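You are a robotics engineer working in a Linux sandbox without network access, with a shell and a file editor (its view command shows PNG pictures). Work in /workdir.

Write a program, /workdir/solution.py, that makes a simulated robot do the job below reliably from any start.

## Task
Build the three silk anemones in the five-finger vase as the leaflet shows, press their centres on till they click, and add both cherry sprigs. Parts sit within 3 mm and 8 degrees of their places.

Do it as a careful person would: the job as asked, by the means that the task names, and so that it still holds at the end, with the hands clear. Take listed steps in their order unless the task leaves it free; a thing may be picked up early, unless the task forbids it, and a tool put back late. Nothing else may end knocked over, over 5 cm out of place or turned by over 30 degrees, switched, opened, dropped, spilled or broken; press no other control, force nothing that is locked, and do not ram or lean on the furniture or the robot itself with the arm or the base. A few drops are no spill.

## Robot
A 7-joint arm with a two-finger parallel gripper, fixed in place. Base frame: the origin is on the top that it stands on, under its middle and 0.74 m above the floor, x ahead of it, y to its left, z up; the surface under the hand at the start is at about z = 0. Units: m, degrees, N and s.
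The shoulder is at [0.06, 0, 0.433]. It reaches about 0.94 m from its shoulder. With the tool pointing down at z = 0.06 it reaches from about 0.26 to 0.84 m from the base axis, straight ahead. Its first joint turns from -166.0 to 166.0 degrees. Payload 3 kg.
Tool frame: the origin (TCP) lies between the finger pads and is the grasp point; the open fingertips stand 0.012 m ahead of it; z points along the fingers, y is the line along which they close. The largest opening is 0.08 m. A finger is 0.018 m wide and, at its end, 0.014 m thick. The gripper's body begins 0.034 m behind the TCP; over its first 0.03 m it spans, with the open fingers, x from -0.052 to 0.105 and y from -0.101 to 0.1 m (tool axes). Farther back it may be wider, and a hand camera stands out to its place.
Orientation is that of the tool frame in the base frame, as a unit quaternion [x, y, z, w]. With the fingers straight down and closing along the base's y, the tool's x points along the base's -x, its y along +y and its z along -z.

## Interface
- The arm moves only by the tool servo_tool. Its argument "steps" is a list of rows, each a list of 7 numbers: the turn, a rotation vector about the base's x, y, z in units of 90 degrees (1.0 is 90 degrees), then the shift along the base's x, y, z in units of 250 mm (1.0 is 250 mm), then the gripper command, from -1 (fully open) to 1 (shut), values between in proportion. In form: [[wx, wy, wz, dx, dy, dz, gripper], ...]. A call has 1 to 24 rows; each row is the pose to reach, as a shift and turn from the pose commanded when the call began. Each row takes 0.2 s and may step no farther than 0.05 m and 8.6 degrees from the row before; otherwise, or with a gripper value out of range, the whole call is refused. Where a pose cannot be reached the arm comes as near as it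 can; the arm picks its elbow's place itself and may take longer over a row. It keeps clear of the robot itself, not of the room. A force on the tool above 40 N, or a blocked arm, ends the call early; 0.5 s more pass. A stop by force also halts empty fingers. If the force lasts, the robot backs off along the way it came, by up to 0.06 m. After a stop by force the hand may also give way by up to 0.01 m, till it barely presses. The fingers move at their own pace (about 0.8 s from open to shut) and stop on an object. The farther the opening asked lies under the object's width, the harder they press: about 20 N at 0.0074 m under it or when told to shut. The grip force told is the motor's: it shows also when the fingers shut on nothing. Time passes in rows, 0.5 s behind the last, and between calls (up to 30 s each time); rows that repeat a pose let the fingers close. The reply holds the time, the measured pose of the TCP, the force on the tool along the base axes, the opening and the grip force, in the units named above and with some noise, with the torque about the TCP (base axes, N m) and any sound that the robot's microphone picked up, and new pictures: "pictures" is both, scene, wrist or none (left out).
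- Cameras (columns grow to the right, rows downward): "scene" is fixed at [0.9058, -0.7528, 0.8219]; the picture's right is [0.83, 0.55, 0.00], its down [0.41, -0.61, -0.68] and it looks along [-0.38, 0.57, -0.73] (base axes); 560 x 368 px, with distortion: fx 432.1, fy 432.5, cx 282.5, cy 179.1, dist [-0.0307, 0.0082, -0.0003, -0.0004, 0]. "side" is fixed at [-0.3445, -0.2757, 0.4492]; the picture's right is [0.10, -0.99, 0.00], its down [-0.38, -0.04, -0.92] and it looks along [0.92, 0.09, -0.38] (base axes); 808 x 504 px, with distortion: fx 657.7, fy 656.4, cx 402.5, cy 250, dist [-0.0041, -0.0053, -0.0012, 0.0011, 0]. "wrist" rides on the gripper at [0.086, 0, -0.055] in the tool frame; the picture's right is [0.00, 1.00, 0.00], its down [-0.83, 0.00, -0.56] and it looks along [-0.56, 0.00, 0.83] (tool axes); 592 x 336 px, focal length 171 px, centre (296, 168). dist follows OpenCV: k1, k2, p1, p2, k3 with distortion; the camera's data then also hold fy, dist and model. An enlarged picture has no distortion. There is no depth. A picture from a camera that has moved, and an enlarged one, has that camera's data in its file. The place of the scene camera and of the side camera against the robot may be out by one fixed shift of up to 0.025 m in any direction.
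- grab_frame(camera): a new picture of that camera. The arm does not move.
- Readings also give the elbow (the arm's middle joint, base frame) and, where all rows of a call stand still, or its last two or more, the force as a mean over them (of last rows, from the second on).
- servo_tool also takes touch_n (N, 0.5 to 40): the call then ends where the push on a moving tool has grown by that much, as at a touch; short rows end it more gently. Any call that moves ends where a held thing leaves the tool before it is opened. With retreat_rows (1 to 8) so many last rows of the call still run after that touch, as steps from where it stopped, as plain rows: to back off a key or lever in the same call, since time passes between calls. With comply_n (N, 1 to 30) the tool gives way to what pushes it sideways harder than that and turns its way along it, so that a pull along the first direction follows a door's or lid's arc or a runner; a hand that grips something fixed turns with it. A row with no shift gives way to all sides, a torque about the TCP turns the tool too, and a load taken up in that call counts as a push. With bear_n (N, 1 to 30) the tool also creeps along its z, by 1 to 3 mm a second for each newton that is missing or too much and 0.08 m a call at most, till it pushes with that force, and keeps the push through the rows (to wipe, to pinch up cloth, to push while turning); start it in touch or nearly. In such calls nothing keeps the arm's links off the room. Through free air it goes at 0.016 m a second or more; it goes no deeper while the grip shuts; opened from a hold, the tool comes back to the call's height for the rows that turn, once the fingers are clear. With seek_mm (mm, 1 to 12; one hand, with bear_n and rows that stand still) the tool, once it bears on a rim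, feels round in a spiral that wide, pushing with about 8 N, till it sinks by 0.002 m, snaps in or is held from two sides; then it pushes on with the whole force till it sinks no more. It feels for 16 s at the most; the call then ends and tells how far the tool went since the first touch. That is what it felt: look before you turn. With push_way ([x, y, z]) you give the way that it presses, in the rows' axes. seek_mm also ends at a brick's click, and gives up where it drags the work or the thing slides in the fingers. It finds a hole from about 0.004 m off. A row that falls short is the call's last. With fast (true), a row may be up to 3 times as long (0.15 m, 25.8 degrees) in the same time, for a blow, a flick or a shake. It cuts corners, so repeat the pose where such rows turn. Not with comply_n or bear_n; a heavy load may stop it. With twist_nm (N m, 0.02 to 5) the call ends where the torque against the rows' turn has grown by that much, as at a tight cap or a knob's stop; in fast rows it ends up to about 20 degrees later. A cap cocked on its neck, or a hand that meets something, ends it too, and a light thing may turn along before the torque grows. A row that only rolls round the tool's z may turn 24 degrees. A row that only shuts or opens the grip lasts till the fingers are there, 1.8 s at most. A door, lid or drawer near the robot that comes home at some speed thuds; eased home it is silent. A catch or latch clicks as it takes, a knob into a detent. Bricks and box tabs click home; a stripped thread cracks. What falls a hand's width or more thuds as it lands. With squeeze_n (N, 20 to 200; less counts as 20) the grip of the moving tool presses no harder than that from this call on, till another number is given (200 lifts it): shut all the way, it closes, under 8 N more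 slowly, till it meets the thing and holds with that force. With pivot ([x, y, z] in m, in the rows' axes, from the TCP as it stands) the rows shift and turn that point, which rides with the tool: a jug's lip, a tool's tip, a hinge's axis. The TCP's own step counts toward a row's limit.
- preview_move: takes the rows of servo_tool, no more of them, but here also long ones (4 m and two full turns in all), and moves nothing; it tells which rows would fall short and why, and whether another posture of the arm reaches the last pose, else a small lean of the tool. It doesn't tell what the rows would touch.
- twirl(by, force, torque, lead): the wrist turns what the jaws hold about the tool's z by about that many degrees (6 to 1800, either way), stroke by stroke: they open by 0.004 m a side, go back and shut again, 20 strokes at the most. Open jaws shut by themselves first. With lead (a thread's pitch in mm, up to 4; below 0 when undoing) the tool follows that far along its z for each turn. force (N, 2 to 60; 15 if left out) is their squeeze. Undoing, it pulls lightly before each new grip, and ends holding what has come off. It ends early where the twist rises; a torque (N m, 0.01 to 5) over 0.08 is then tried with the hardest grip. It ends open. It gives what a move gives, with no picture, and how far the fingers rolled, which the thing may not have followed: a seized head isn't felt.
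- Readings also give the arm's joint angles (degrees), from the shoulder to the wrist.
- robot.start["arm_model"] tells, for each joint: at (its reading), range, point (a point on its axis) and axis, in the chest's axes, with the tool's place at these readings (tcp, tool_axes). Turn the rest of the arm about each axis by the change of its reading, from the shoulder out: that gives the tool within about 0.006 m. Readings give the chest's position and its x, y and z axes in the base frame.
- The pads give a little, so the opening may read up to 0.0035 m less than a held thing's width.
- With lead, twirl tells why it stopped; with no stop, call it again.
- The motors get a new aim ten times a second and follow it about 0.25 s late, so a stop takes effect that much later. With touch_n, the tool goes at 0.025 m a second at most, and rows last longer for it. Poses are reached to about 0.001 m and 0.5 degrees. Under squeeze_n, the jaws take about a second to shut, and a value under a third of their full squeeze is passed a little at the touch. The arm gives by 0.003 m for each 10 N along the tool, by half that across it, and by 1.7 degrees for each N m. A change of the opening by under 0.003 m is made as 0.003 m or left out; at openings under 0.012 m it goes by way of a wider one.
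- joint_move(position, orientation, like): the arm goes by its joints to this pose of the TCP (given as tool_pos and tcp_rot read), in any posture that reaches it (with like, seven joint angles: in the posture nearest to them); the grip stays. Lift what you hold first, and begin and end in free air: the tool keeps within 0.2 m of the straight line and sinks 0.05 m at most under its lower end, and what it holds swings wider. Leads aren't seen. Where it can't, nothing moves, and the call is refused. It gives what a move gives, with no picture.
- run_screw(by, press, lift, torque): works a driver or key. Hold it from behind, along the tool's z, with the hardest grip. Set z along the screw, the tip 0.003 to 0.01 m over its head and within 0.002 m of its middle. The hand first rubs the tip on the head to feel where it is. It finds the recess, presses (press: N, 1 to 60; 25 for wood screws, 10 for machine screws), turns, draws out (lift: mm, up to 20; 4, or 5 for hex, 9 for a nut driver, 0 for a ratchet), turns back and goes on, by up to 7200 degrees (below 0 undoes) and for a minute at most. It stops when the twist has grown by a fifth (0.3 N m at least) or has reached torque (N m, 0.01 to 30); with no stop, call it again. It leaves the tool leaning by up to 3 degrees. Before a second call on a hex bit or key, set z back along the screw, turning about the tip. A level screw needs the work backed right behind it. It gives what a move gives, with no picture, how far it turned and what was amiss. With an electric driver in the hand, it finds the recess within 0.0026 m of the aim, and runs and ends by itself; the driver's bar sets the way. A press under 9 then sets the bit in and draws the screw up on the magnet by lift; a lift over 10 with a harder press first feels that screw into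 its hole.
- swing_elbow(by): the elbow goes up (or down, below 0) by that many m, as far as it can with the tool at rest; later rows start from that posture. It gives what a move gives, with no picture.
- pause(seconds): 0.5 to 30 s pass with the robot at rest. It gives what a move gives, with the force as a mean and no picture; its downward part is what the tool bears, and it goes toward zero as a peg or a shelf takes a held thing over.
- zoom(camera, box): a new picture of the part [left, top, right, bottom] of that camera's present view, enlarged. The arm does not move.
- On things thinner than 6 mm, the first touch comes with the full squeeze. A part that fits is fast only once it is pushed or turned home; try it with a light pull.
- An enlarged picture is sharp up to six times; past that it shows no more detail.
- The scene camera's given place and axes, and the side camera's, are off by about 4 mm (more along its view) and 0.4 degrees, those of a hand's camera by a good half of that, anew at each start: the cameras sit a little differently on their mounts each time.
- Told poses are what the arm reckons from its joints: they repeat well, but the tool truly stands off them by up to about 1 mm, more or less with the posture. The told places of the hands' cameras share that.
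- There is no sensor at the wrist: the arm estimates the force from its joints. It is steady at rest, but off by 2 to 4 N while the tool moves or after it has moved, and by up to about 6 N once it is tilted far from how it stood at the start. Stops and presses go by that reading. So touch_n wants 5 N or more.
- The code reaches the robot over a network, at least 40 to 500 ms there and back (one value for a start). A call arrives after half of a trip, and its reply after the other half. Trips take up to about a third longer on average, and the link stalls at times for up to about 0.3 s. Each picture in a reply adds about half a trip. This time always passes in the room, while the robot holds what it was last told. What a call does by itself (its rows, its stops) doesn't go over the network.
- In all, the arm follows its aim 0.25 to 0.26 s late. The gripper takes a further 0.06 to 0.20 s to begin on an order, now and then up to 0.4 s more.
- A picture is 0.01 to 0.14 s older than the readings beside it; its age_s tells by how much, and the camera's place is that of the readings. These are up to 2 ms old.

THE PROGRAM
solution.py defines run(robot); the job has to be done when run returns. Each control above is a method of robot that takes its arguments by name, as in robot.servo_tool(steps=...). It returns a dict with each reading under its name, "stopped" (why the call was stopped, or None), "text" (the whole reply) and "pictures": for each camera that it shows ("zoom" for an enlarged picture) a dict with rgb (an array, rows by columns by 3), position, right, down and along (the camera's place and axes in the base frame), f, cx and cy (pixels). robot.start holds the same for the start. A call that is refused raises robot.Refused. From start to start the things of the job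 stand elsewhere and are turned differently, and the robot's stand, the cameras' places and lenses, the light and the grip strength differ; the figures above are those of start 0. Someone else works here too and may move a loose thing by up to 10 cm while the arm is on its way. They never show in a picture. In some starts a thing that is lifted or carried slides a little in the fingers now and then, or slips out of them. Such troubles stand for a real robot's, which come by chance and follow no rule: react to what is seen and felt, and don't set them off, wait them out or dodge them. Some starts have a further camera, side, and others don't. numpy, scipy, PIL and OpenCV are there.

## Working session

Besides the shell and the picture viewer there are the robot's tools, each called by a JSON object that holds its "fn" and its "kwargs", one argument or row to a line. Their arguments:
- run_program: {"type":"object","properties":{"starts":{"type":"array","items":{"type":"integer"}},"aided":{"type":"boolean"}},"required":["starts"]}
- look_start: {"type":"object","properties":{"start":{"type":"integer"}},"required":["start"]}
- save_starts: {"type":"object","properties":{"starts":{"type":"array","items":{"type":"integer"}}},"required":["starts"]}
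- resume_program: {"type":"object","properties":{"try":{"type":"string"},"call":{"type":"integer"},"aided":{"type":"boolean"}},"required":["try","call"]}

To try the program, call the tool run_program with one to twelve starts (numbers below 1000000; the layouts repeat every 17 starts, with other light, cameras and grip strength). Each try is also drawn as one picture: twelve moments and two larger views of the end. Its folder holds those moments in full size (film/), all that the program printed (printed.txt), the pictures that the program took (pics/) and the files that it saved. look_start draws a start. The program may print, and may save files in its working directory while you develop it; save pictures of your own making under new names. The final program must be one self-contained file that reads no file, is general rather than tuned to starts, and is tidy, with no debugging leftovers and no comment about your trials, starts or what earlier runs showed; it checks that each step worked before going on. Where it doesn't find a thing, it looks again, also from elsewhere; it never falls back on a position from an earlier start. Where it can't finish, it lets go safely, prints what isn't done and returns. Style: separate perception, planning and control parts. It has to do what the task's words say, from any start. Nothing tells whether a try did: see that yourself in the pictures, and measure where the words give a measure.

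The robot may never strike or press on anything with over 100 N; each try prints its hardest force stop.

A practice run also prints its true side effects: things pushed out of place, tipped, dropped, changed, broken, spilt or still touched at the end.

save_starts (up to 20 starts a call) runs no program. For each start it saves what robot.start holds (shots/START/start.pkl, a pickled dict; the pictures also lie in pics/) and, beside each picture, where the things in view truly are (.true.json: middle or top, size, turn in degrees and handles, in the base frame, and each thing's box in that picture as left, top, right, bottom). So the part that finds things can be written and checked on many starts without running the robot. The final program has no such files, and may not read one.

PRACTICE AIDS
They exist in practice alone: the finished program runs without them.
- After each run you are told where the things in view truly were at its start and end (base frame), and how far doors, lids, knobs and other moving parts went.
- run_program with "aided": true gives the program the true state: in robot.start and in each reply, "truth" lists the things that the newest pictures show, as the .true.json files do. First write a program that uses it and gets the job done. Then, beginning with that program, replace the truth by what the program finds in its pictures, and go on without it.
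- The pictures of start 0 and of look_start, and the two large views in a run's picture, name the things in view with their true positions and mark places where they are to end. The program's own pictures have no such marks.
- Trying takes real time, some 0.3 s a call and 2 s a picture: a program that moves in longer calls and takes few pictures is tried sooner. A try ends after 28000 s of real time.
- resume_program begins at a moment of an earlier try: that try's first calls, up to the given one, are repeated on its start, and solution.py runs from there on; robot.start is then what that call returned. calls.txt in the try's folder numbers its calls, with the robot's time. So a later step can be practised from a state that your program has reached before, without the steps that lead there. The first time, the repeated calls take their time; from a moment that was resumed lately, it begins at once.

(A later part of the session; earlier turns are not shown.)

View /workdir/dev/m.png

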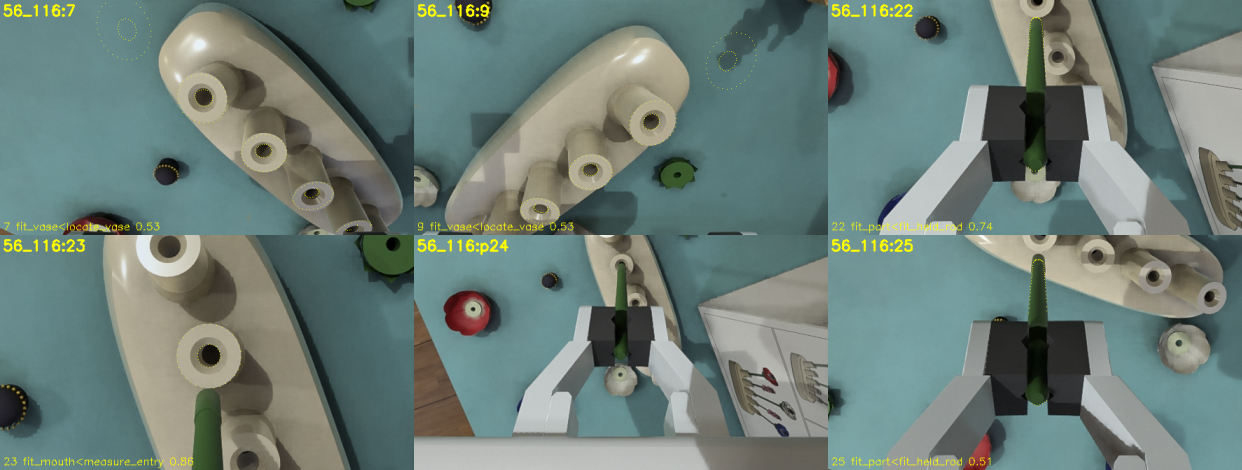

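```bash
cd /workdir; wc -l dev/src/*.py; cat dev/src/46_lookout.py
```

```text
    13 dev/src/00_head.py
   113 dev/src/10_geometry.py
   189 dev/src/15_things.py
   130 dev/src/20_pictures.py
   229 dev/src/22_survey.py
   249 dev/src/24_fit.py
   367 dev/src/26_parts.py
   458 dev/src/30_kinematics.py
   247 dev/src/34_plans.py
   140 dev/src/40_control.py
    71 dev/src/42_mover.py
   215 dev/src/46_lookout.py
   335 dev/src/50_task.py
  2756 total


# ======================================================================================
# Control: looking
# ======================================================================================

class Lookout:
    """Takes the hand's camera to where things can be seen, and keeps the scene up to date."""

    def __init__(self, mover):
        self.mover, self.arm, self.planner, self.scene = mover, mover.arm, mover.planner, mover.scene
        self.overviews = 0

    def look_at(self, part, margin):
        kind, spot = part.kind, part.spot
        return self.arm.look(np.vstack([circle(spot.at(height), spot.axis, kind.radius + margin, 8)
                                        for height in (part.sunk - margin / 2, kind.height + margin / 2)]))

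    def from_sides(self, target, distance, shot, count=2, slants=(25, 15, 35), yaws=YAWS[::2], costs=0.0):
        """Pictures of the target, each from another side."""
        space, pictures, costs = self.mover.space(), [], np.zeros(len(yaws)) + costs
        for _ in range(count + 1):
            plans = (self.planner.view(space, target, distance + farther, yaws, steep, self.arm.q, self.arm.opening,
                                       self.mover.load, costs)
                     for farther, steep in ((0, slants), (0.06, (*slants, 45)), (0.13, (*slants, 45))))
            plan = len(pictures) < count and next(filter(None, plans), None)
            if not plan:
                break
            if self.mover.reach(plan, space):
                pictures.append(shot())
            costs += 20 * np.maximum(heading(yaws) @ unit(plan.ready.R[:, 0] * [-1, -1, 0]) - 0.3, 0)
        return pictures

    # ---- the table as a whole ----

    def overview(self):
        """Pictures of the whole table from high above, from other places than the last time."""
        table, arm, pictures = self.scene.table, self.arm, []
        if self.scene.known:
            space = self.mover.space()
        else:
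            self.mover.rise(0.33)
            space = self.mover.unknown_space()
        outward = np.sign(table.along @ (table.middle - self.mover.kin.shoulder))
        under = ((0.5, 0.3), (0.7, 0.5), (0.35, 0.1))[self.overviews % 3]
        self.overviews += 1
        for place in np.array([(0, 1), (1, 1), (1, -1), (0, -1), (-1, -1), (-1, 1)]) * outward:
            target = table.share(*(place * [0.6, 0.5]))
            plan = self.planner.overhead(space, table.share(*(place * under)), target, table.along * outward,
                                         arm.q, arm.opening, self.mover.load)
            if self.mover.reach(plan, space):
                pictures.append(arm.look_ahead(target))
        if not pictures:
            raise Trouble("the arm can't get above the table")
        return pictures

    def survey(self, first_pictures):
        """Find the table and all that stands on it."""
        scene, arm = self.scene, self.arm
        scene.table = find_table(first_pictures) or find_table(arm.look_from_afar())
        if scene.table is None:
            raise Trouble("the table isn't to be seen")
        for _ in range(4):
            pictures = self.overview()
            arm.cast = np.median([picture.own_cast() for picture in pictures], 0)
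            scene.table = find_table(pictures) or scene.table
            self.note_fixtures(pictures)
            if scene.known and self.locate_vase(calibrate=True):
                break
        else:
            raise Trouble("the vase, the rack and the leaflet aren't all to be seen")
        self.note_fixtures([picture.correct(arm.camera_error) for picture in pictures], keep_vase=True)
        scene.loose += find_loose(pictures, scene.table, scene.screens())
        self.look_at_rack()

    def note_fixtures(self, pictures, keep_vase=False):
        scene = self.scene
        scene.leaflet = find_leaflet(pictures, scene.table) or scene.leaflet
        vase = None if keep_vase else find_vase(pictures, scene.table)
        if vase is not None:
            scene.move_vase(vase)
        rack = find_rack(pictures, scene.table, scene.vase)
        if rack is not None and (scene.rack is None or rack.apart(scene.rack) > 0.012):
            scene.loose = [part for part in scene.loose if not part.sunk] + [
                Part(LONG_STEM, "", rack.hole(index), Rack.DEPTH) for index in range(len(Rack.HOLES))]
        scene.rack = rack or scene.rack

    def look_again(self, doubt_vase=False):
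        """A new overview; whatever has moved is noted anew or forgotten. Returns its pictures."""
        scene = self.scene
        pictures = self.overview()
        vase = find_vase(pictures, scene.table)
        moved = vase is not None and vase.apart(scene.vase) > 0.012
        self.note_fixtures(pictures, keep_vase=not moved)
        scene.loose = [part for part in scene.loose if not shows_gone(part, pictures)]
        if moved or doubt_vase:
            self.locate_vase()
        return pictures

    def locate_vase(self, calibrate=False):
        """Measure the vase from several sides, and with it how the hand's camera sits; whether all views agree."""
        scene, arm, vase = self.scene, self.arm, self.scene.vase
        turns = np.radians(np.arange(0, 360, 15))
        pictures = self.from_sides(vase.mouth(2).foot, 0.15 if calibrate else 0.27,
                                   lambda: arm.look(vase.spheres()[-70:, :3]), 4 if calibrate else 2, (35, 25, 15),
                                   vase.yaw + np.pi / 4 + turns, 0.5 * np.abs(np.sin(2 * turns)))
        if not pictures:
            return False
        vase, fit = fit_vase(vase, pictures, 0.012, np.array([0.003] * 3 + [0.3] * 3) * calibrate,
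                             [tube for tube, stack in enumerate(scene.stacks) if stack],
                             scene.screens([vase] + [part for part in scene.loose if not part.colour]))
        if min(fit.supports) < 0.35:
            return False
        arm.camera_error = fit.camera_error
        scene.move_vase(vase)
        return True

    def look_at_rack(self):
        """Note anew what stands in the rack."""
        scene, rack = self.scene, self.scene.rack
        corners = rack.place([(along, 0, height) for along in (-0.11, 0.11) for height in (0.0, 0.17)])
        turns = np.radians([side + turn_ for side in (90, 270) for turn_ in (0, -20, 20, -40, 40)])
        pictures = self.from_sides(corners.mean(0), 0.27, lambda: self.arm.look(corners), 1, (40, 30),
                                   rack.yaw + turns, np.abs(np.cos(turns)))
        if pictures:
            scene.loose = [part for part in scene.loose if not part.sunk] + find_racked(pictures, rack)

    # ---- a part that has gone astray ----

    def find(self, kind, colour, near=None):
        """Look for one more such part: in the rack, round a place, then all over the table."""
        scene, arm, tried = self.scene, self.arm, []
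        count = len(scene.stock(kind, colour))
        looks = [self.look_again, self.look_again]
        if near is not None:
            near = near * [1, 1, 0]
            looks.insert(0, lambda: self.from_sides(near, 0.33, lambda: arm.look_ahead(near), slants=(10, 20, 30)))
        for look in looks:
            if kind in RODS:
                self.look_at_rack()
            if len(scene.stock(kind, colour)) > count:
                return True
            places = stray_places(kind, colour, look(), scene.table, scene.screens())
            for place in [place for place in places
                          if all(np.linalg.norm(place - other) > 0.008 for other in tried)][:3]:
                tried.append(place)
                if self.examine(kind, colour, place):
                    return True
        return False

    def examine(self, kind, colour, place):
        """Look closely at a place; whether a part lies there that wasn't known."""
        scene, target = self.scene, place + UP * 0.008
        distance, size = (0.24, 0.1) if kind in RODS else (0.19, kind.radius + 0.025)
        pictures = self.from_sides(target, distance, lambda: self.arm.look(circle(target, UP, size, 8)))
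        if pictures and kind not in RODS:
            place = next((other for other in stray_places(kind, colour, pictures, scene.table, scene.screens())
                          if np.linalg.norm(other - place) < 0.03), place)
        part = pictures and fit_fallen(kind, colour, resting_spots(kind, place, pictures), pictures, scene.screens())
        if not part or any(np.linalg.norm(part.middle - other.middle) < 0.008 for other in scene.stock(kind, colour)):
            return False
        scene.loose.append(part)
        return True

    # ---- close looks from where the hand is ----

    def measure(self, part, radius):
        """Look at a part that rests on the table or in the rack."""
        picture, upright = self.look_at(part, radius), part.spot.axis[2] > 0.9
        spot, fit = fit_resting(part, picture, radius, self.scene.screens([part]))
        hardly_shows = radius < 0.005 and (fit.support > 0.25 or fit.visible <= 0.1)
        if fit.support >= (SURE if upright else 0.3) and fit.visible > 0.1:
            part.spot = spot
        elif not (blossoms_show(picture, part.spot) if part.kind is SPRIG else hardly_shows):
            raise Missing(part, part.middle)

    def measure_held(self):
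        """Look at the held part: how far it has moved in the fingers, None if it can't be made out."""
        mover, part, before = self.mover, self.mover.part, self.mover.held
        part.spot, part.sunk = before.in_base(self.arm.pose), 0.0
        spot, fit = fit_held(part, self.look_at(part, 0.008), self.scene.screens([self.scene.vase]))
        if fit.support < (0.3 if part.kind in RODS else SURE):
            return None
        part.spot, mover.held = spot, spot.in_tool(self.arm.pose)
        return np.linalg.norm(mover.held.foot - before.foot) + 0.03 * np.linalg.norm(mover.held.axis - before.axis)

    def measure_entry(self, tube):
        """Look at the mouth or the pin that the held part goes to; None if it doesn't show there."""
        scene, stack, entry = self.scene, self.scene.stacks[tube], self.scene.entry(tube)
        blockers = np.vstack([scene.screens(stack + [scene.vase]), self.mover.part.spheres()])
        if not stack:
            spot, fit = fit_mouth(entry, [self.arm.look(circle(entry.foot, entry.axis, 0.025, 8))], 0.005, blockers)
            return spot if fit.support > 0.3 else None
        picture = self.arm.look(np.vstack([circle(entry.at(z), entry.axis, 0.018, 8) for z in (0.004, -0.035)]))
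        fit = fit_pin(stack, [picture], 0.005, blockers)
        if fit.support <= 0.3:
            return None
        scene.move_stack(tube, fit.move)
        return scene.entry(tube)

    def still_holds(self, tube, depth):
        """Whether the held part, this deep under its entry, is still where it was in the fingers."""
        scene, part = self.scene, self.mover.part
        shown = replace(part, spot=self.mover.held.in_base(self.arm.pose), sunk=max(depth, 0.0) * (part.kind in RODS))
        picture = self.look_at(shown, 0.025 if part.kind in RODS else 0.008)
        return still_held(shown, picture, scene.screens(scene.stacks[tube] + [scene.vase]))

    def sees_home(self, tube, part, from_sides=False):
        """Whether the part shows at its seat, from where the hand is or from two other sides."""
        scene, stack = self.scene, self.scene.stacks[tube]
        if from_sides:
            pictures = self.from_sides(part.spot.at(part.kind.height), 0.14, lambda: self.look_at(part, 0.01))
        else:
            pictures = [self.look_at(part, 0.01)]
        return bool(pictures) and sits_home(part, stack, pictures, scene.screens(stack + [scene.vase]))
```

```bash
cd /workdir; cat dev/src/24_fit.py
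```

```text
# ======================================================================================
# Perception: fitting known shapes to the edges in close pictures
# ======================================================================================

SURE = 0.42    # the share of a shape's edges that a picture has to bear out


@dataclass
class Edge:
    """Points on one edge of a thing, in the base frame, with their outward normals in a picture."""
    points: np.ndarray
    normals: np.ndarray
    colour: str = None       # what lies inside it
    darker: bool = False     # whether the inside has to be darker than the outside
    weight: float = 1.0      # the share it has in the fit
    rough: bool = False      # only good for finding the thing, not for measuring it
    beads: bool = False      # a string of beads of the colour, not a step in colour

    def only(self, keep):
        return replace(self, points=self.points[keep], normals=self.normals[keep],
                       weight=self.weight * np.mean(keep) if len(keep) else 0.0)


def loop_edge(picture, points, **traits):
    uv = picture.project(points)
    normals = unit((np.roll(uv, -1, 0) - np.roll(uv, 1, 0))[:, ::-1] * [1, -1])
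    return Edge(points, normals * np.sign(np.sum(normals * (uv - uv.mean(0)))), **traits)


def circle_edge(picture, spot, height, radius, count=40, **traits):
    return loop_edge(picture, circle(spot.at(height), spot.axis, radius, count), **traits)


def outline_edge(picture, spot, outline, count=56, **traits):
    """The silhouette of a convex round shape."""
    points = np.vstack([circle(spot.at(height), spot.axis, radius, 60) for height, radius in outline])
    uv = picture.project(points)
    hull = cv2.convexHull(uv.astype(np.float32), returnPoints=False)[:, 0]
    hull = np.append(hull, hull[0])
    run = np.append(0, np.cumsum(np.linalg.norm(np.diff(uv[hull], axis=0), axis=1)))
    even = np.linspace(0, run[-1], count, endpoint=False)
    return loop_edge(picture, np.stack([np.interp(even, run, points[hull, i]) for i in range(3)], 1), **traits)


def covered(picture, points, spot, outline, grow=0.0004):
    """Which points appear inside the silhouette of a convex round shape."""
    shape = np.vstack([circle(spot.at(height), spot.axis, radius + grow, 24) for height, radius in outline])
    hull = cv2.convexHull(picture.project(shape).astype(np.float32))
    return np.array([cv2.pointPolygonTest(hull, (float(u), float(v)), False) > 0
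                     for u, v in picture.project(points)], bool)


def seen_through(picture, points, spot, height, radius):
    """Which points are seen through a round opening above them."""
    way = picture.eye - points
    middle = spot.at(height)
    crossing = points + way * ((middle - points) @ spot.axis / (way @ spot.axis))[:, None]
    return np.linalg.norm(crossing - middle, axis=1) < radius


def hidden_by(spheres, eye, points):
    """Which points lie behind any of the spheres."""
    if not len(spheres) or not len(points):
        return np.zeros(len(points), bool)
    way, rel = points - eye, spheres[:, :3] - eye
    length = np.linalg.norm(way, axis=1)[:, None]
    along = way @ rel.T / length
    return np.any((np.sum(rel * rel, 1) - along ** 2 < spheres[:, 3] ** 2) & (along < length) & (along > 0), 1)


def contrast(picture, image, uv, normals, span, darker):
    """Strength, 0 to 1, of the step in colour across each place."""
    inner, outer = picture.sample(image, uv - span * normals), picture.sample(image, uv + span * normals)
    step = (outer - inner) / (inner + outer + 16).mean(-1, keepdims=True) * 2
    size = np.maximum(step.mean(-1), 0) if darker else np.sqrt(np.mean(step * step, -1))
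    return size * size / (size * size + 0.012)


def bead_share(picture, edge, uv, blur=0.0):
    """How much of the beads' colour shows round each place."""
    blur = max(blur, 0.0005 * picture.scale(edge.points[0]))
    return picture.sample(cv2.GaussianBlur(picture.colour(edge.colour), (0, 0), blur), uv) * 3


def best_shift(picture, edges, radius):
    """The shift in pixels, within a radius, at which the edges match the picture best."""
    step = max(radius / 14, 0.8)
    shifts = np.mgrid[-14:15, -14:15].reshape(2, -1).T * step
    shifts = shifts[np.linalg.norm(shifts, axis=1) <= radius]
    image = cv2.GaussianBlur(picture.smooth, (0, 0), 0.45 * step)
    score = -0.06 * np.sum(shifts ** 2, 1) / radius ** 2 * sum(edge.weight for edge in edges)
    for edge in edges:
        uv = picture.project(edge.points) + shifts[:, None]
        span = (3.0 if edge.rough else 1.1) * step + 0.5
        strength = contrast(picture, image, uv, edge.normals, span, edge.darker)
        if edge.beads:
            strength = np.minimum(bead_share(picture, edge, uv, 0.45 * step), 1)
        elif edge.colour:
            inner, outer = (picture.sample(picture.colour(edge.colour), uv + side * (span + 1) * edge.normals)
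                            for side in (-1, 1))
            strength *= (0.2 + 0.8 * inner) * (1 - 0.5 * outer)
        score += edge.weight * (strength * picture.inside(uv)).mean(1)
    return shifts[score.argmax()]


def nearest_steps(picture, edge, radius):
    """Where the edge lies in the picture, looking along each normal, and how strong it is there."""
    uv = picture.project(edge.points)
    offsets = np.arange(-radius - 1.5, radius + 1.6, 0.5)
    across = uv[:, None] + offsets[:, None] * edge.normals[:, None]
    profile = picture.sample(picture.smooth, across)
    step = profile[:, 4:] - profile[:, :-4]
    size = np.maximum(step.mean(-1), 0) if edge.darker else np.linalg.norm(step, axis=-1)
    if edge.beads:
        size = bead_share(picture, edge, across[:, 2:-2])
    offsets = offsets[2:-2]
    best = 1 + (size * np.exp(-0.5 * (offsets / radius) ** 2))[:, 1:-1].argmax(1)
    before, peak, after = (size[np.arange(len(uv)), best + i] for i in (-1, 0, 1))
    nudge = 0.5 * (before - after) / np.minimum(before - 2 * peak + after, -1e-6)
    found = uv + (offsets[best] + 0.5 * np.clip(nudge, -1.5, 1.5))[:, None] * edge.normals
    if edge.beads:
        return found, np.minimum(peak, 1) * (np.abs(nudge) < 1.5)
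    strength = contrast(picture, picture.smooth, found, edge.normals, 1.5, edge.darker) * (np.abs(nudge) < 1.5)
    if edge.colour:
        strength *= 0.15 + 0.85 * picture.sample(picture.colour(edge.colour), found - 2.5 * edge.normals)
    return found, strength


class Fit:
    """Moves a shape, within what is known of it beforehand, till its edges lie on the pictures'.

    edges_of(picture, move) gives the edges of the shape after the rigid move (a Pose). The shape
    may shift along and turn about the axes of `frame` by about `spread` (three lengths, three
    angles in degrees); with camera_spread the hand camera's mounting error is fitted as well.
    """

    def __init__(self, edges_of, pictures, frame, spread, camera_spread=np.zeros(6), blockers=()):
        self.edges_of, self.pictures, self.frame, self.blockers = edges_of, pictures, frame, blockers
        self.spread = np.concatenate([spread, camera_spread]) * np.tile(np.repeat([1, np.pi / 180], 3), 2)
        self.first_error = pictures[0].error
        self.x = np.zeros(12)
        self.support = self.visible = 0.0
        self.supports = [0.0] * len(pictures)

    @property
    def score(self):
        """For telling rival fits apart."""
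        return self.support * min(self.visible, 1.0)

    @property
    def move(self):
        return self._move(self.x)

    @property
    def camera_error(self):
        return self.first_error + (self.x * self.spread)[6:]

    def _move(self, x):
        shift, spin = (x * self.spread)[:6].reshape(2, 3) @ self.frame.R.T
        R = turn(spin)
        return Pose(self.frame.p + shift - R @ self.frame.p, R)

    def _edges(self, picture):
        whole = self.edges_of(picture, self.move)
        edges = [edge.only(picture.inside(picture.project(edge.points), 3) & ~picture.behind_hand(edge.points)
                           & ~hidden_by(self.blockers, picture.eye, edge.points)) for edge in whole]
        return [edge for edge in edges if len(edge.points) > 2]

    def _solve(self, matches, tolerance):
        """Matches: picture, points, places found, normals, weights. Returns the misses in pixels."""
        unmoved = [self.move.to_tool(match[1]) for match in matches]
        weights = np.concatenate([match[4] for match in matches])

        def misses(x):
            move = self._move(x)
            if self.spread[6:].any():
                for picture in self.pictures:
                    picture.correct(self.first_error + (x * self.spread)[6:])
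            return np.concatenate([np.sum((picture.project(move.to_base(points)) - found) * normals, 1)
                                   for points, (picture, _, found, normals, _) in zip(unmoved, matches)])
        miss = misses(self.x)
        slope = np.stack([(misses(self.x + 1e-3 * nudge) - miss) / 1e-3 if spread else 0 * miss
                          for nudge, spread in zip(np.eye(12), self.spread)], 1)
        change = np.zeros(12)
        for _ in range(6):
            trust = weights * 24 / (1 + ((miss + slope @ change) / tolerance) ** 2) / tolerance ** 2
            change = -np.linalg.solve(slope.T @ (trust[:, None] * slope) + np.eye(12), slope.T @ (trust * miss) + self.x)
        self.x = self.x + change
        return misses(self.x)

    def search(self, radius):
        """Coarse step: shift the edges as a whole, by up to this many metres."""
        matches = []
        for picture in self.pictures:
            edges = self._edges(picture)
            if edges:
                points = np.vstack([edge.points for edge in edges])
                pixels = max(radius * picture.scale(points.mean(0)), 3.0)
                found = picture.project(points) + best_shift(picture, edges, pixels)
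                matches += [(picture, points, found, np.broadcast_to(way, found.shape),
                             np.full(len(points), (pixels / 14 + 1) ** -2 * pixels ** 2 / len(points)))
                            for way in np.eye(2)]
        if matches:
            self._solve(matches, pixels)
        return self

    def refine(self, radii=(4.0, 2.5, 2.0)):
        """Fine steps: draw each edge point to the nearest step in colour."""
        for radius in radii:
            matches, whole = [], dict.fromkeys(self.pictures, 1e-9)
            for picture in self.pictures:
                for edge in self._edges(picture):
                    if not edge.rough:
                        found, strength = nearest_steps(picture, edge, radius)
                        matches.append((picture, edge.points, found, edge.normals,
                                        strength * edge.weight / len(found)))
                        whole[picture] += edge.weight
            if not matches:
                self.support = self.visible = 0.0
                break
            borne = np.concatenate([match[4] for match in matches]) * (np.abs(self._solve(matches, radius / 3)) < 1.3)
            self.support, self.visible = borne.sum() / sum(whole.values()), np.mean(list(whole.values()))
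            self.supports = [borne[[match[0] is picture for match in matches for _ in match[4]]].sum() / whole[picture]
                             for picture in self.pictures]
        return self

    def run(self, radius):
        return self.search(radius).search(radius / 4).refine()


def mouth_edges(picture, mouth, empty=True):
    edges = [circle_edge(picture, mouth, 0.0, Vase.RIM_RADIUS, 32, weight=0.4)]
    if empty:
        bore = circle_edge(picture, mouth, -Vase.FUNNEL_DEPTH, Vase.BORE_RADIUS, 24, darker=True, weight=0.6)
        edges.append(bore.only(seen_through(picture, bore.points, mouth, 0.0, Vase.FUNNEL_RADIUS)))
    return edges


def fit_vase(vase, pictures, radius, camera_spread=np.zeros(6), filled=(), blockers=()):
    """The vase as the pictures show it, and the fit."""
    def edges_of(picture, move):
        return [edge for tube in range(5)
                for edge in mouth_edges(picture, vase.mouth(tube).in_base(move), tube not in filled)]
    spread = [radius, radius, 0, 0, 0, 300 * radius]
    fit = Fit(edges_of, pictures, Pose(vase.middle, np.eye(3)), spread, camera_spread, blockers).run(radius)
    fit.refine()
    return Vase(fit.move.to_base(vase.middle), vase.yaw + rotvec_of(fit.move.R)[2]), fit
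```

```bash
cd /workdir; cat dev/src/50_task.py
```

```text
# ======================================================================================
# The job
# ======================================================================================

@dataclass(frozen=True)
class Step:
    tube: int
    kind: Kind
    colour: str

    def __str__(self):
        return f"{Part(self.kind, self.colour, None)} for tube {self.tube + 1}"


FLOWERS = {0: "red", 4: "blue", 2: "white"}    # tube and colour; the tall middle one is dressed last
STEPS = ([Step(2, LONG_STEM, "green"), Step(0, SHORT_STEM, "green"), Step(4, SHORT_STEM, "green")]
         + [Step(tube, kind, colour or petals)
            for kind, colour in ((CALYX, "green"), (LARGE_RING, None), (SMALL_RING, None), (CENTRE, "dark"))
            for tube, petals in FLOWERS.items()]
         + [Step(1, SPRIG, "pink"), Step(3, SPRIG, "pink")])


class Job:
    ATTEMPTS = 12

    def __init__(self, robot):
        self.first_pictures = [Picture(data) for data in robot.start["pictures"].values()]
        self.scene = Scene()
        self.mover = Mover(robot, self.scene)
        self.arm, self.planner, self.lookout = self.mover.arm, self.mover.planner, Lookout(self.mover)
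        self.todo = list(STEPS)
        self.failed_grasps, self.failed_placings = [], []    # the tool's rotations that didn't work in this step

    # ---- picking up ----

    def restock(self, kind, colour, near=None):
        """Find the parts of this sort that are still needed but not known."""
        needed = sum(step.kind is kind and step.colour == colour and not self.placed(step) for step in self.todo)
        for _ in range(needed):
            if len(self.scene.stock(kind, colour)) >= needed or not self.lookout.find(kind, colour, near):
                break

    def plan_grasp(self, part, grasp):
        return self.planner.grasp(self.mover.space([part]), part, grasp, self.arm.q, self.failed_grasps)

    def choose(self, step, parts):
        """The part and the plan for taking it that serve best for both taking and placing."""
        best, placings = (np.inf, None, None), {}
        for part, grasp in sorted(((part, grasp) for part in parts for grasp in grasps_of(part)),
                                  key=lambda option: abs(pitch_of(option[1].held))):
            pitch = round(pitch_of(grasp.held))
            cost = abs(pitch) * 0.05
            if cost >= best[0] or not step.kind.pitches[0] <= pitch <= step.kind.pitches[1]:
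                continue
            if pitch not in placings:
                placings[pitch] = self.plan_placing(step.tube, step.kind, grasp.held)
            cost += placings[pitch].cost if placings[pitch] else np.inf
            plan = cost < best[0] and self.plan_grasp(part, grasp)
            if plan and cost + plan.cost < best[0]:
                best = (cost + plan.cost, part, plan)
        return best[1:]

    def pick(self, part, plan):
        arm, mover, kind, held = self.arm, self.mover, part.kind, part.spot.in_tool(plan.work)
        self.failed_grasps.append(plan.work.R)
        arm.grip(open_width(kind))
        mover.travel(plan)
        self.lookout.measure(part, 0.012)
        back = plan.ready.p - plan.work.p
        grasp = pose_holding(held, part.spot, plan.work.R)
        arm.line(grasp.shifted(back * 0.6), rest=0)
        try:
            if not arm.line(grasp, touch_n=8):
                raise Missing(part, part.middle) if arm.touched else Trouble(f"the arm doesn't reach the {part}")
            self.lookout.measure(part, 0.004)
            arm.settle(pose_holding(held, part.spot, plan.work.R))
            arm.grip(0.0)
            if not kind.widths[0] < arm.opening < kind.widths[1]:
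                arm.grip(open_width(kind))
                raise Missing(part, part.middle)
            mover.part, mover.held = part, part.spot.in_tool(arm.pose)
            self.scene.loose.remove(part)
            self.failed_grasps.pop()
        finally:
            arm.line(arm.aim.shifted(back), step=0.01)
        mover.check_hold()

    def set_down(self):
        """Leave the held part on a free place of the table; returns that place."""
        arm, mover, part, held = self.arm, self.mover, self.mover.part, self.mover.held
        plan = self.planner.setting_down(mover.space(), self.scene.table, part.kind, held, arm.q)
        mover.travel(plan)
        self.failed_grasps.append(plan.work.R)
        for _ in range(5):
            arm.line(plan.work, touch_n=6)
            place = held.in_base(arm.pose).at(part.kind.height / 2)
            mover.let_go()
            if part.kind in RINGS:    # the table pushes off a rim that clings to a pad
                arm.line(plan.work.shifted(UP * (lowest_height(UP @ plan.work.R) - plan.work.p[2])), step=0.003)
                arm.grip(Arm.FULL_OPENING)
            arm.line(plan.ready)
            if not mover.catches(part, held):
                return place
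        raise Trouble(f"the {part} doesn't leave the fingers")

    def shift(self, parts):
        """Move one of the parts to where, or turn it so that, it can be taken better."""
        for part, grasp in ((part, grasp) for ways in (grasps_of, edge_grasps_of)
                            for part in parts for grasp in ways(part)):
            plan = self.plan_grasp(part, grasp)
            if plan:
                self.pick(part, plan)
                return self.restock(part.kind, part.colour, self.set_down())
        raise Trouble(f"the {parts[0]} is out of the hand's reach")

    def clear_tight_places(self):
        """Move away the parts that the growing flowers would shut in."""
        for part in [part for part in self.scene.loose if not part.sunk]:
            later = replace(self.scene, loose=[], stacks=[[] for _ in self.scene.stacks])
            for step in STEPS[:max(i for i, step in enumerate(STEPS) if step.kind is part.kind)]:
                later.stacks[step.tube].append(Part(step.kind, step.colour, later.seat(step.tube, step.kind)))
            space = Space(self.mover.kin, later.spheres(), later.walls())
            if not any(self.planner.grasp(space, part, grasp, self.arm.q) for grasp in grasps_of(part)):
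                try:
                    self.shift([part])
                except Trouble as trouble:
                    self.mend(trouble)

    def take(self, step):
        """Get a part into the hand so that it can be put in place, or at least nearer to that."""
        if not self.scene.stock(step.kind, step.colour):
            self.restock(step.kind, step.colour)
        parts = self.scene.stock(step.kind, step.colour)
        if not parts:
            raise Lost("it isn't to be seen")
        part, plan = self.choose(step, parts)
        if plan:
            self.pick(part, plan)
        else:
            self.shift(parts)

    # ---- putting in place ----

    def placed(self, step):
        return any(part.kind is step.kind for part in self.scene.stacks[step.tube])

    def plan_placing(self, tube, kind, held, squeeze=0.0):
        scene, entry = self.scene, self.scene.entry(tube)
        home = (entry.foot - scene.seat(tube, kind).foot) @ entry.axis
        return self.planner.placing(self.mover.space(scene.stacks[tube][:1]), kind, held, entry,
                                    (least_depth(kind), home), self.arm.q, self.failed_placings, squeeze)

    def bring(self, tube):
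        """Carry the held part over its place; the depth that it may go to, None if it can't be made out."""
        mover = self.mover
        for _ in range(4):
            plan, entry = self.plan_placing(tube, mover.part.kind, mover.held, 0.002), self.scene.entry(tube)
            if plan is None:
                raise Trouble(f"no way to put the {mover.part} in place")
            depth = (entry.foot - plan.work.to_base(mover.held.foot)) @ entry.axis
            mover.travel(plan)
            moved = self.lookout.measure_held()
            if moved is None or moved < 0.004:
                return None if moved is None else depth
        return None

    def insert(self, tube, entry, depth, wary):
        """Lower the held part into the tube or onto the pin; whether it went far enough.

        When wary, the hand looks at the part on the way and backs out if it has moved in the fingers.
        """
        arm, mover, least = self.arm, self.mover, least_depth(self.mover.part.kind)

        def reached():
            mover.check_hold()
            return (entry.foot - arm.pose.to_base(mover.held.foot)) @ entry.axis

        def sound():
            return not wary or self.lookout.still_holds(tube, reached())
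        level = pose_holding(mover.held, entry, arm.pose.R)
        above = level.shifted(entry.axis * ((arm.pose.p - level.p) @ entry.axis))
        near = level.shifted(entry.axis * 0.003)
        arm.line(above, rest=0)
        if not arm.line(near, step=0.005, touch_n=8):
            if reached() < -0.004 and arm.touched:
                mover.held = Spot(mover.held.at(reached()), mover.held.axis)
        elif arm.settle(near) and sound():
            bottom = arm.aim.shifted(-entry.axis * (0.003 + depth))
            for _ in range(2):
                arm.line(bottom, step=0.004, touch_n=8)
                if not least < reached() < depth - 0.003:
                    break
            _log("DEPTH", mover.part, tube, round(reached() * 1000, 1), round(depth * 1000, 1))
            if reached() > least - 0.0005 and sound():
                return True
        arm.line(above)
        mover.check_hold()
        return False

    def seated(self, step):
        """The step's part as it would sit home."""
        sunk = Vase.DEPTH - Vase.FUNNEL_DEPTH if step.kind in RODS else 0.0
        return Part(step.kind, step.colour, self.scene.seat(step.tube, step.kind), sunk)

    def release(self, step):
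        """Let the part drop home and draw back; False if it has stayed in the fingers."""
        arm, mover, part, held = self.arm, self.mover, self.seated(step), self.mover.held
        mover.let_go()
        arm.line(arm.aim.shifted(part.spot.axis * HOVER), step=0.015)
        if self.lookout.sees_home(step.tube, part):
            self.scene.stacks[step.tube].append(part)
            return True
        if not mover.catches(part, held):
            raise Missing(part, part.spot.foot)
        return False

    def place(self, step):
        unseen = 0
        for attempt in range(6):
            depth = self.bring(step.tube)
            entry = None if depth is None else self.lookout.measure_entry(step.tube)
            if entry and self.insert(step.tube, entry, depth, attempt < 4):
                if self.release(step):
                    return
                if step.kind in RINGS:
                    break
            self.failed_placings.append(self.arm.pose.R)
            unseen += depth is not None and entry is None
            if unseen == 2:
                raise VaseMoved("the vase isn't where it was")
        raise Trouble(f"the {self.mover.part} doesn't go on")

    def press(self, tube):
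        """Press the centre on till it clicks."""
        arm, stack = self.arm, self.scene.stacks[tube]
        centre, axis = stack[-1], stack[-1].spot.axis
        arm.grip(0.0)
        plan = self.planner.pressing(self.mover.space([stack[0], centre]),
                                     Spot(centre.spot.at(CENTRE.height), axis), arm.q)
        self.mover.travel(plan)
        arm.line(plan.work.shifted(axis * 0.008))
        for force in (12, 16, 20, 25):
            arm.line(plan.work.shifted(-axis * 0.012), step=0.003, touch_n=force)
            _log("PRESS", force, ((arm.pose.p - plan.work.p) @ axis * 1000).round(2))
            if arm.clicked:
                break
        arm.line(plan.ready)
        if not arm.clicked:
            raise Missing(stack.pop(), centre.spot.foot)

    # ---- the order of the work ----

    def mend(self, trouble, step=None):
        """Bring the scene and the hand into a state from which the work can go on."""
        scene, part = self.scene, self.mover.part
        if isinstance(trouble, VaseMoved):
            self.lookout.look_again(doubt_vase=True)
        elif part is not None:
            self.restock(part.kind, part.colour, self.set_down())
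        elif isinstance(trouble, Missing):
            if trouble.part in scene.loose:
                scene.loose.remove(trouble.part)
            elif step and np.linalg.norm((trouble.near - scene.entry(step.tube).foot)[:2]) < 0.06:
                part = self.seated(step)
                scene.stacks[step.tube].append(part)
                if not self.lookout.sees_home(step.tube, part, from_sides=True):
                    scene.stacks[step.tube].pop()
            self.restock(trouble.part.kind, trouble.part.colour, trouble.near)

    def do_step(self, step):
        """Returns None when the step is done, else what kept it from being done."""
        trouble, self.failed_grasps, self.failed_placings, self.arm.clicked = None, [], [], False
        for _ in range(self.ATTEMPTS):
            try:
                if trouble:
                    self.mend(trouble, step)
                    trouble = None
                if not self.placed(step) and self.mover.part is None:
                    self.take(step)
                if self.mover.part is not None:
                    self.place(step)
                if self.placed(step):
                    if step.kind is CENTRE and not self.arm.clicked:
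                        self.press(step.tube)
                    return None
            except Lost as lost:
                return lost
            except Trouble as new:
                trouble = new
        return trouble or Trouble("it can't be taken so that it would go on")

    def empty_hand(self):
        """Put down whatever the hand still holds: on a free place, else gently on what lies under it."""
        arm = self.arm
        try:
            if self.mover.part is not None:
                self.set_down()
        except Trouble:
            if self.mover.part is not None:
                start = arm.aim
                arm.line(start.shifted(UP * (0.02 - start.p[2])), touch_n=6)
                self.mover.let_go()
                arm.line(start)

    def prepare(self):
        self.lookout.survey(self.first_pictures)
        try:
            for step in STEPS:
                self.restock(step.kind, step.colour)
            self.clear_tight_places()
        except Trouble:
            self.empty_hand()

    def run(self):
        try:
            self.prepare()
        except Trouble as trouble:
            return print(f"Nothing is done: {trouble}.")
        spoilt = set()
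        for step in STEPS:
            trouble = "the part under it is lacking" if step.tube in spoilt else self.do_step(step)
            self.todo.remove(step)
            if trouble:
                spoilt.add(step.tube)
                self.empty_hand()
                print(f"Not done: the {step}: {trouble}.")
        self.mover.rise(0.3)
        if not spoilt:
            print("Done: three anemones and two sprigs stand in the vase.")


def run(robot):
    Job(robot).run()
```

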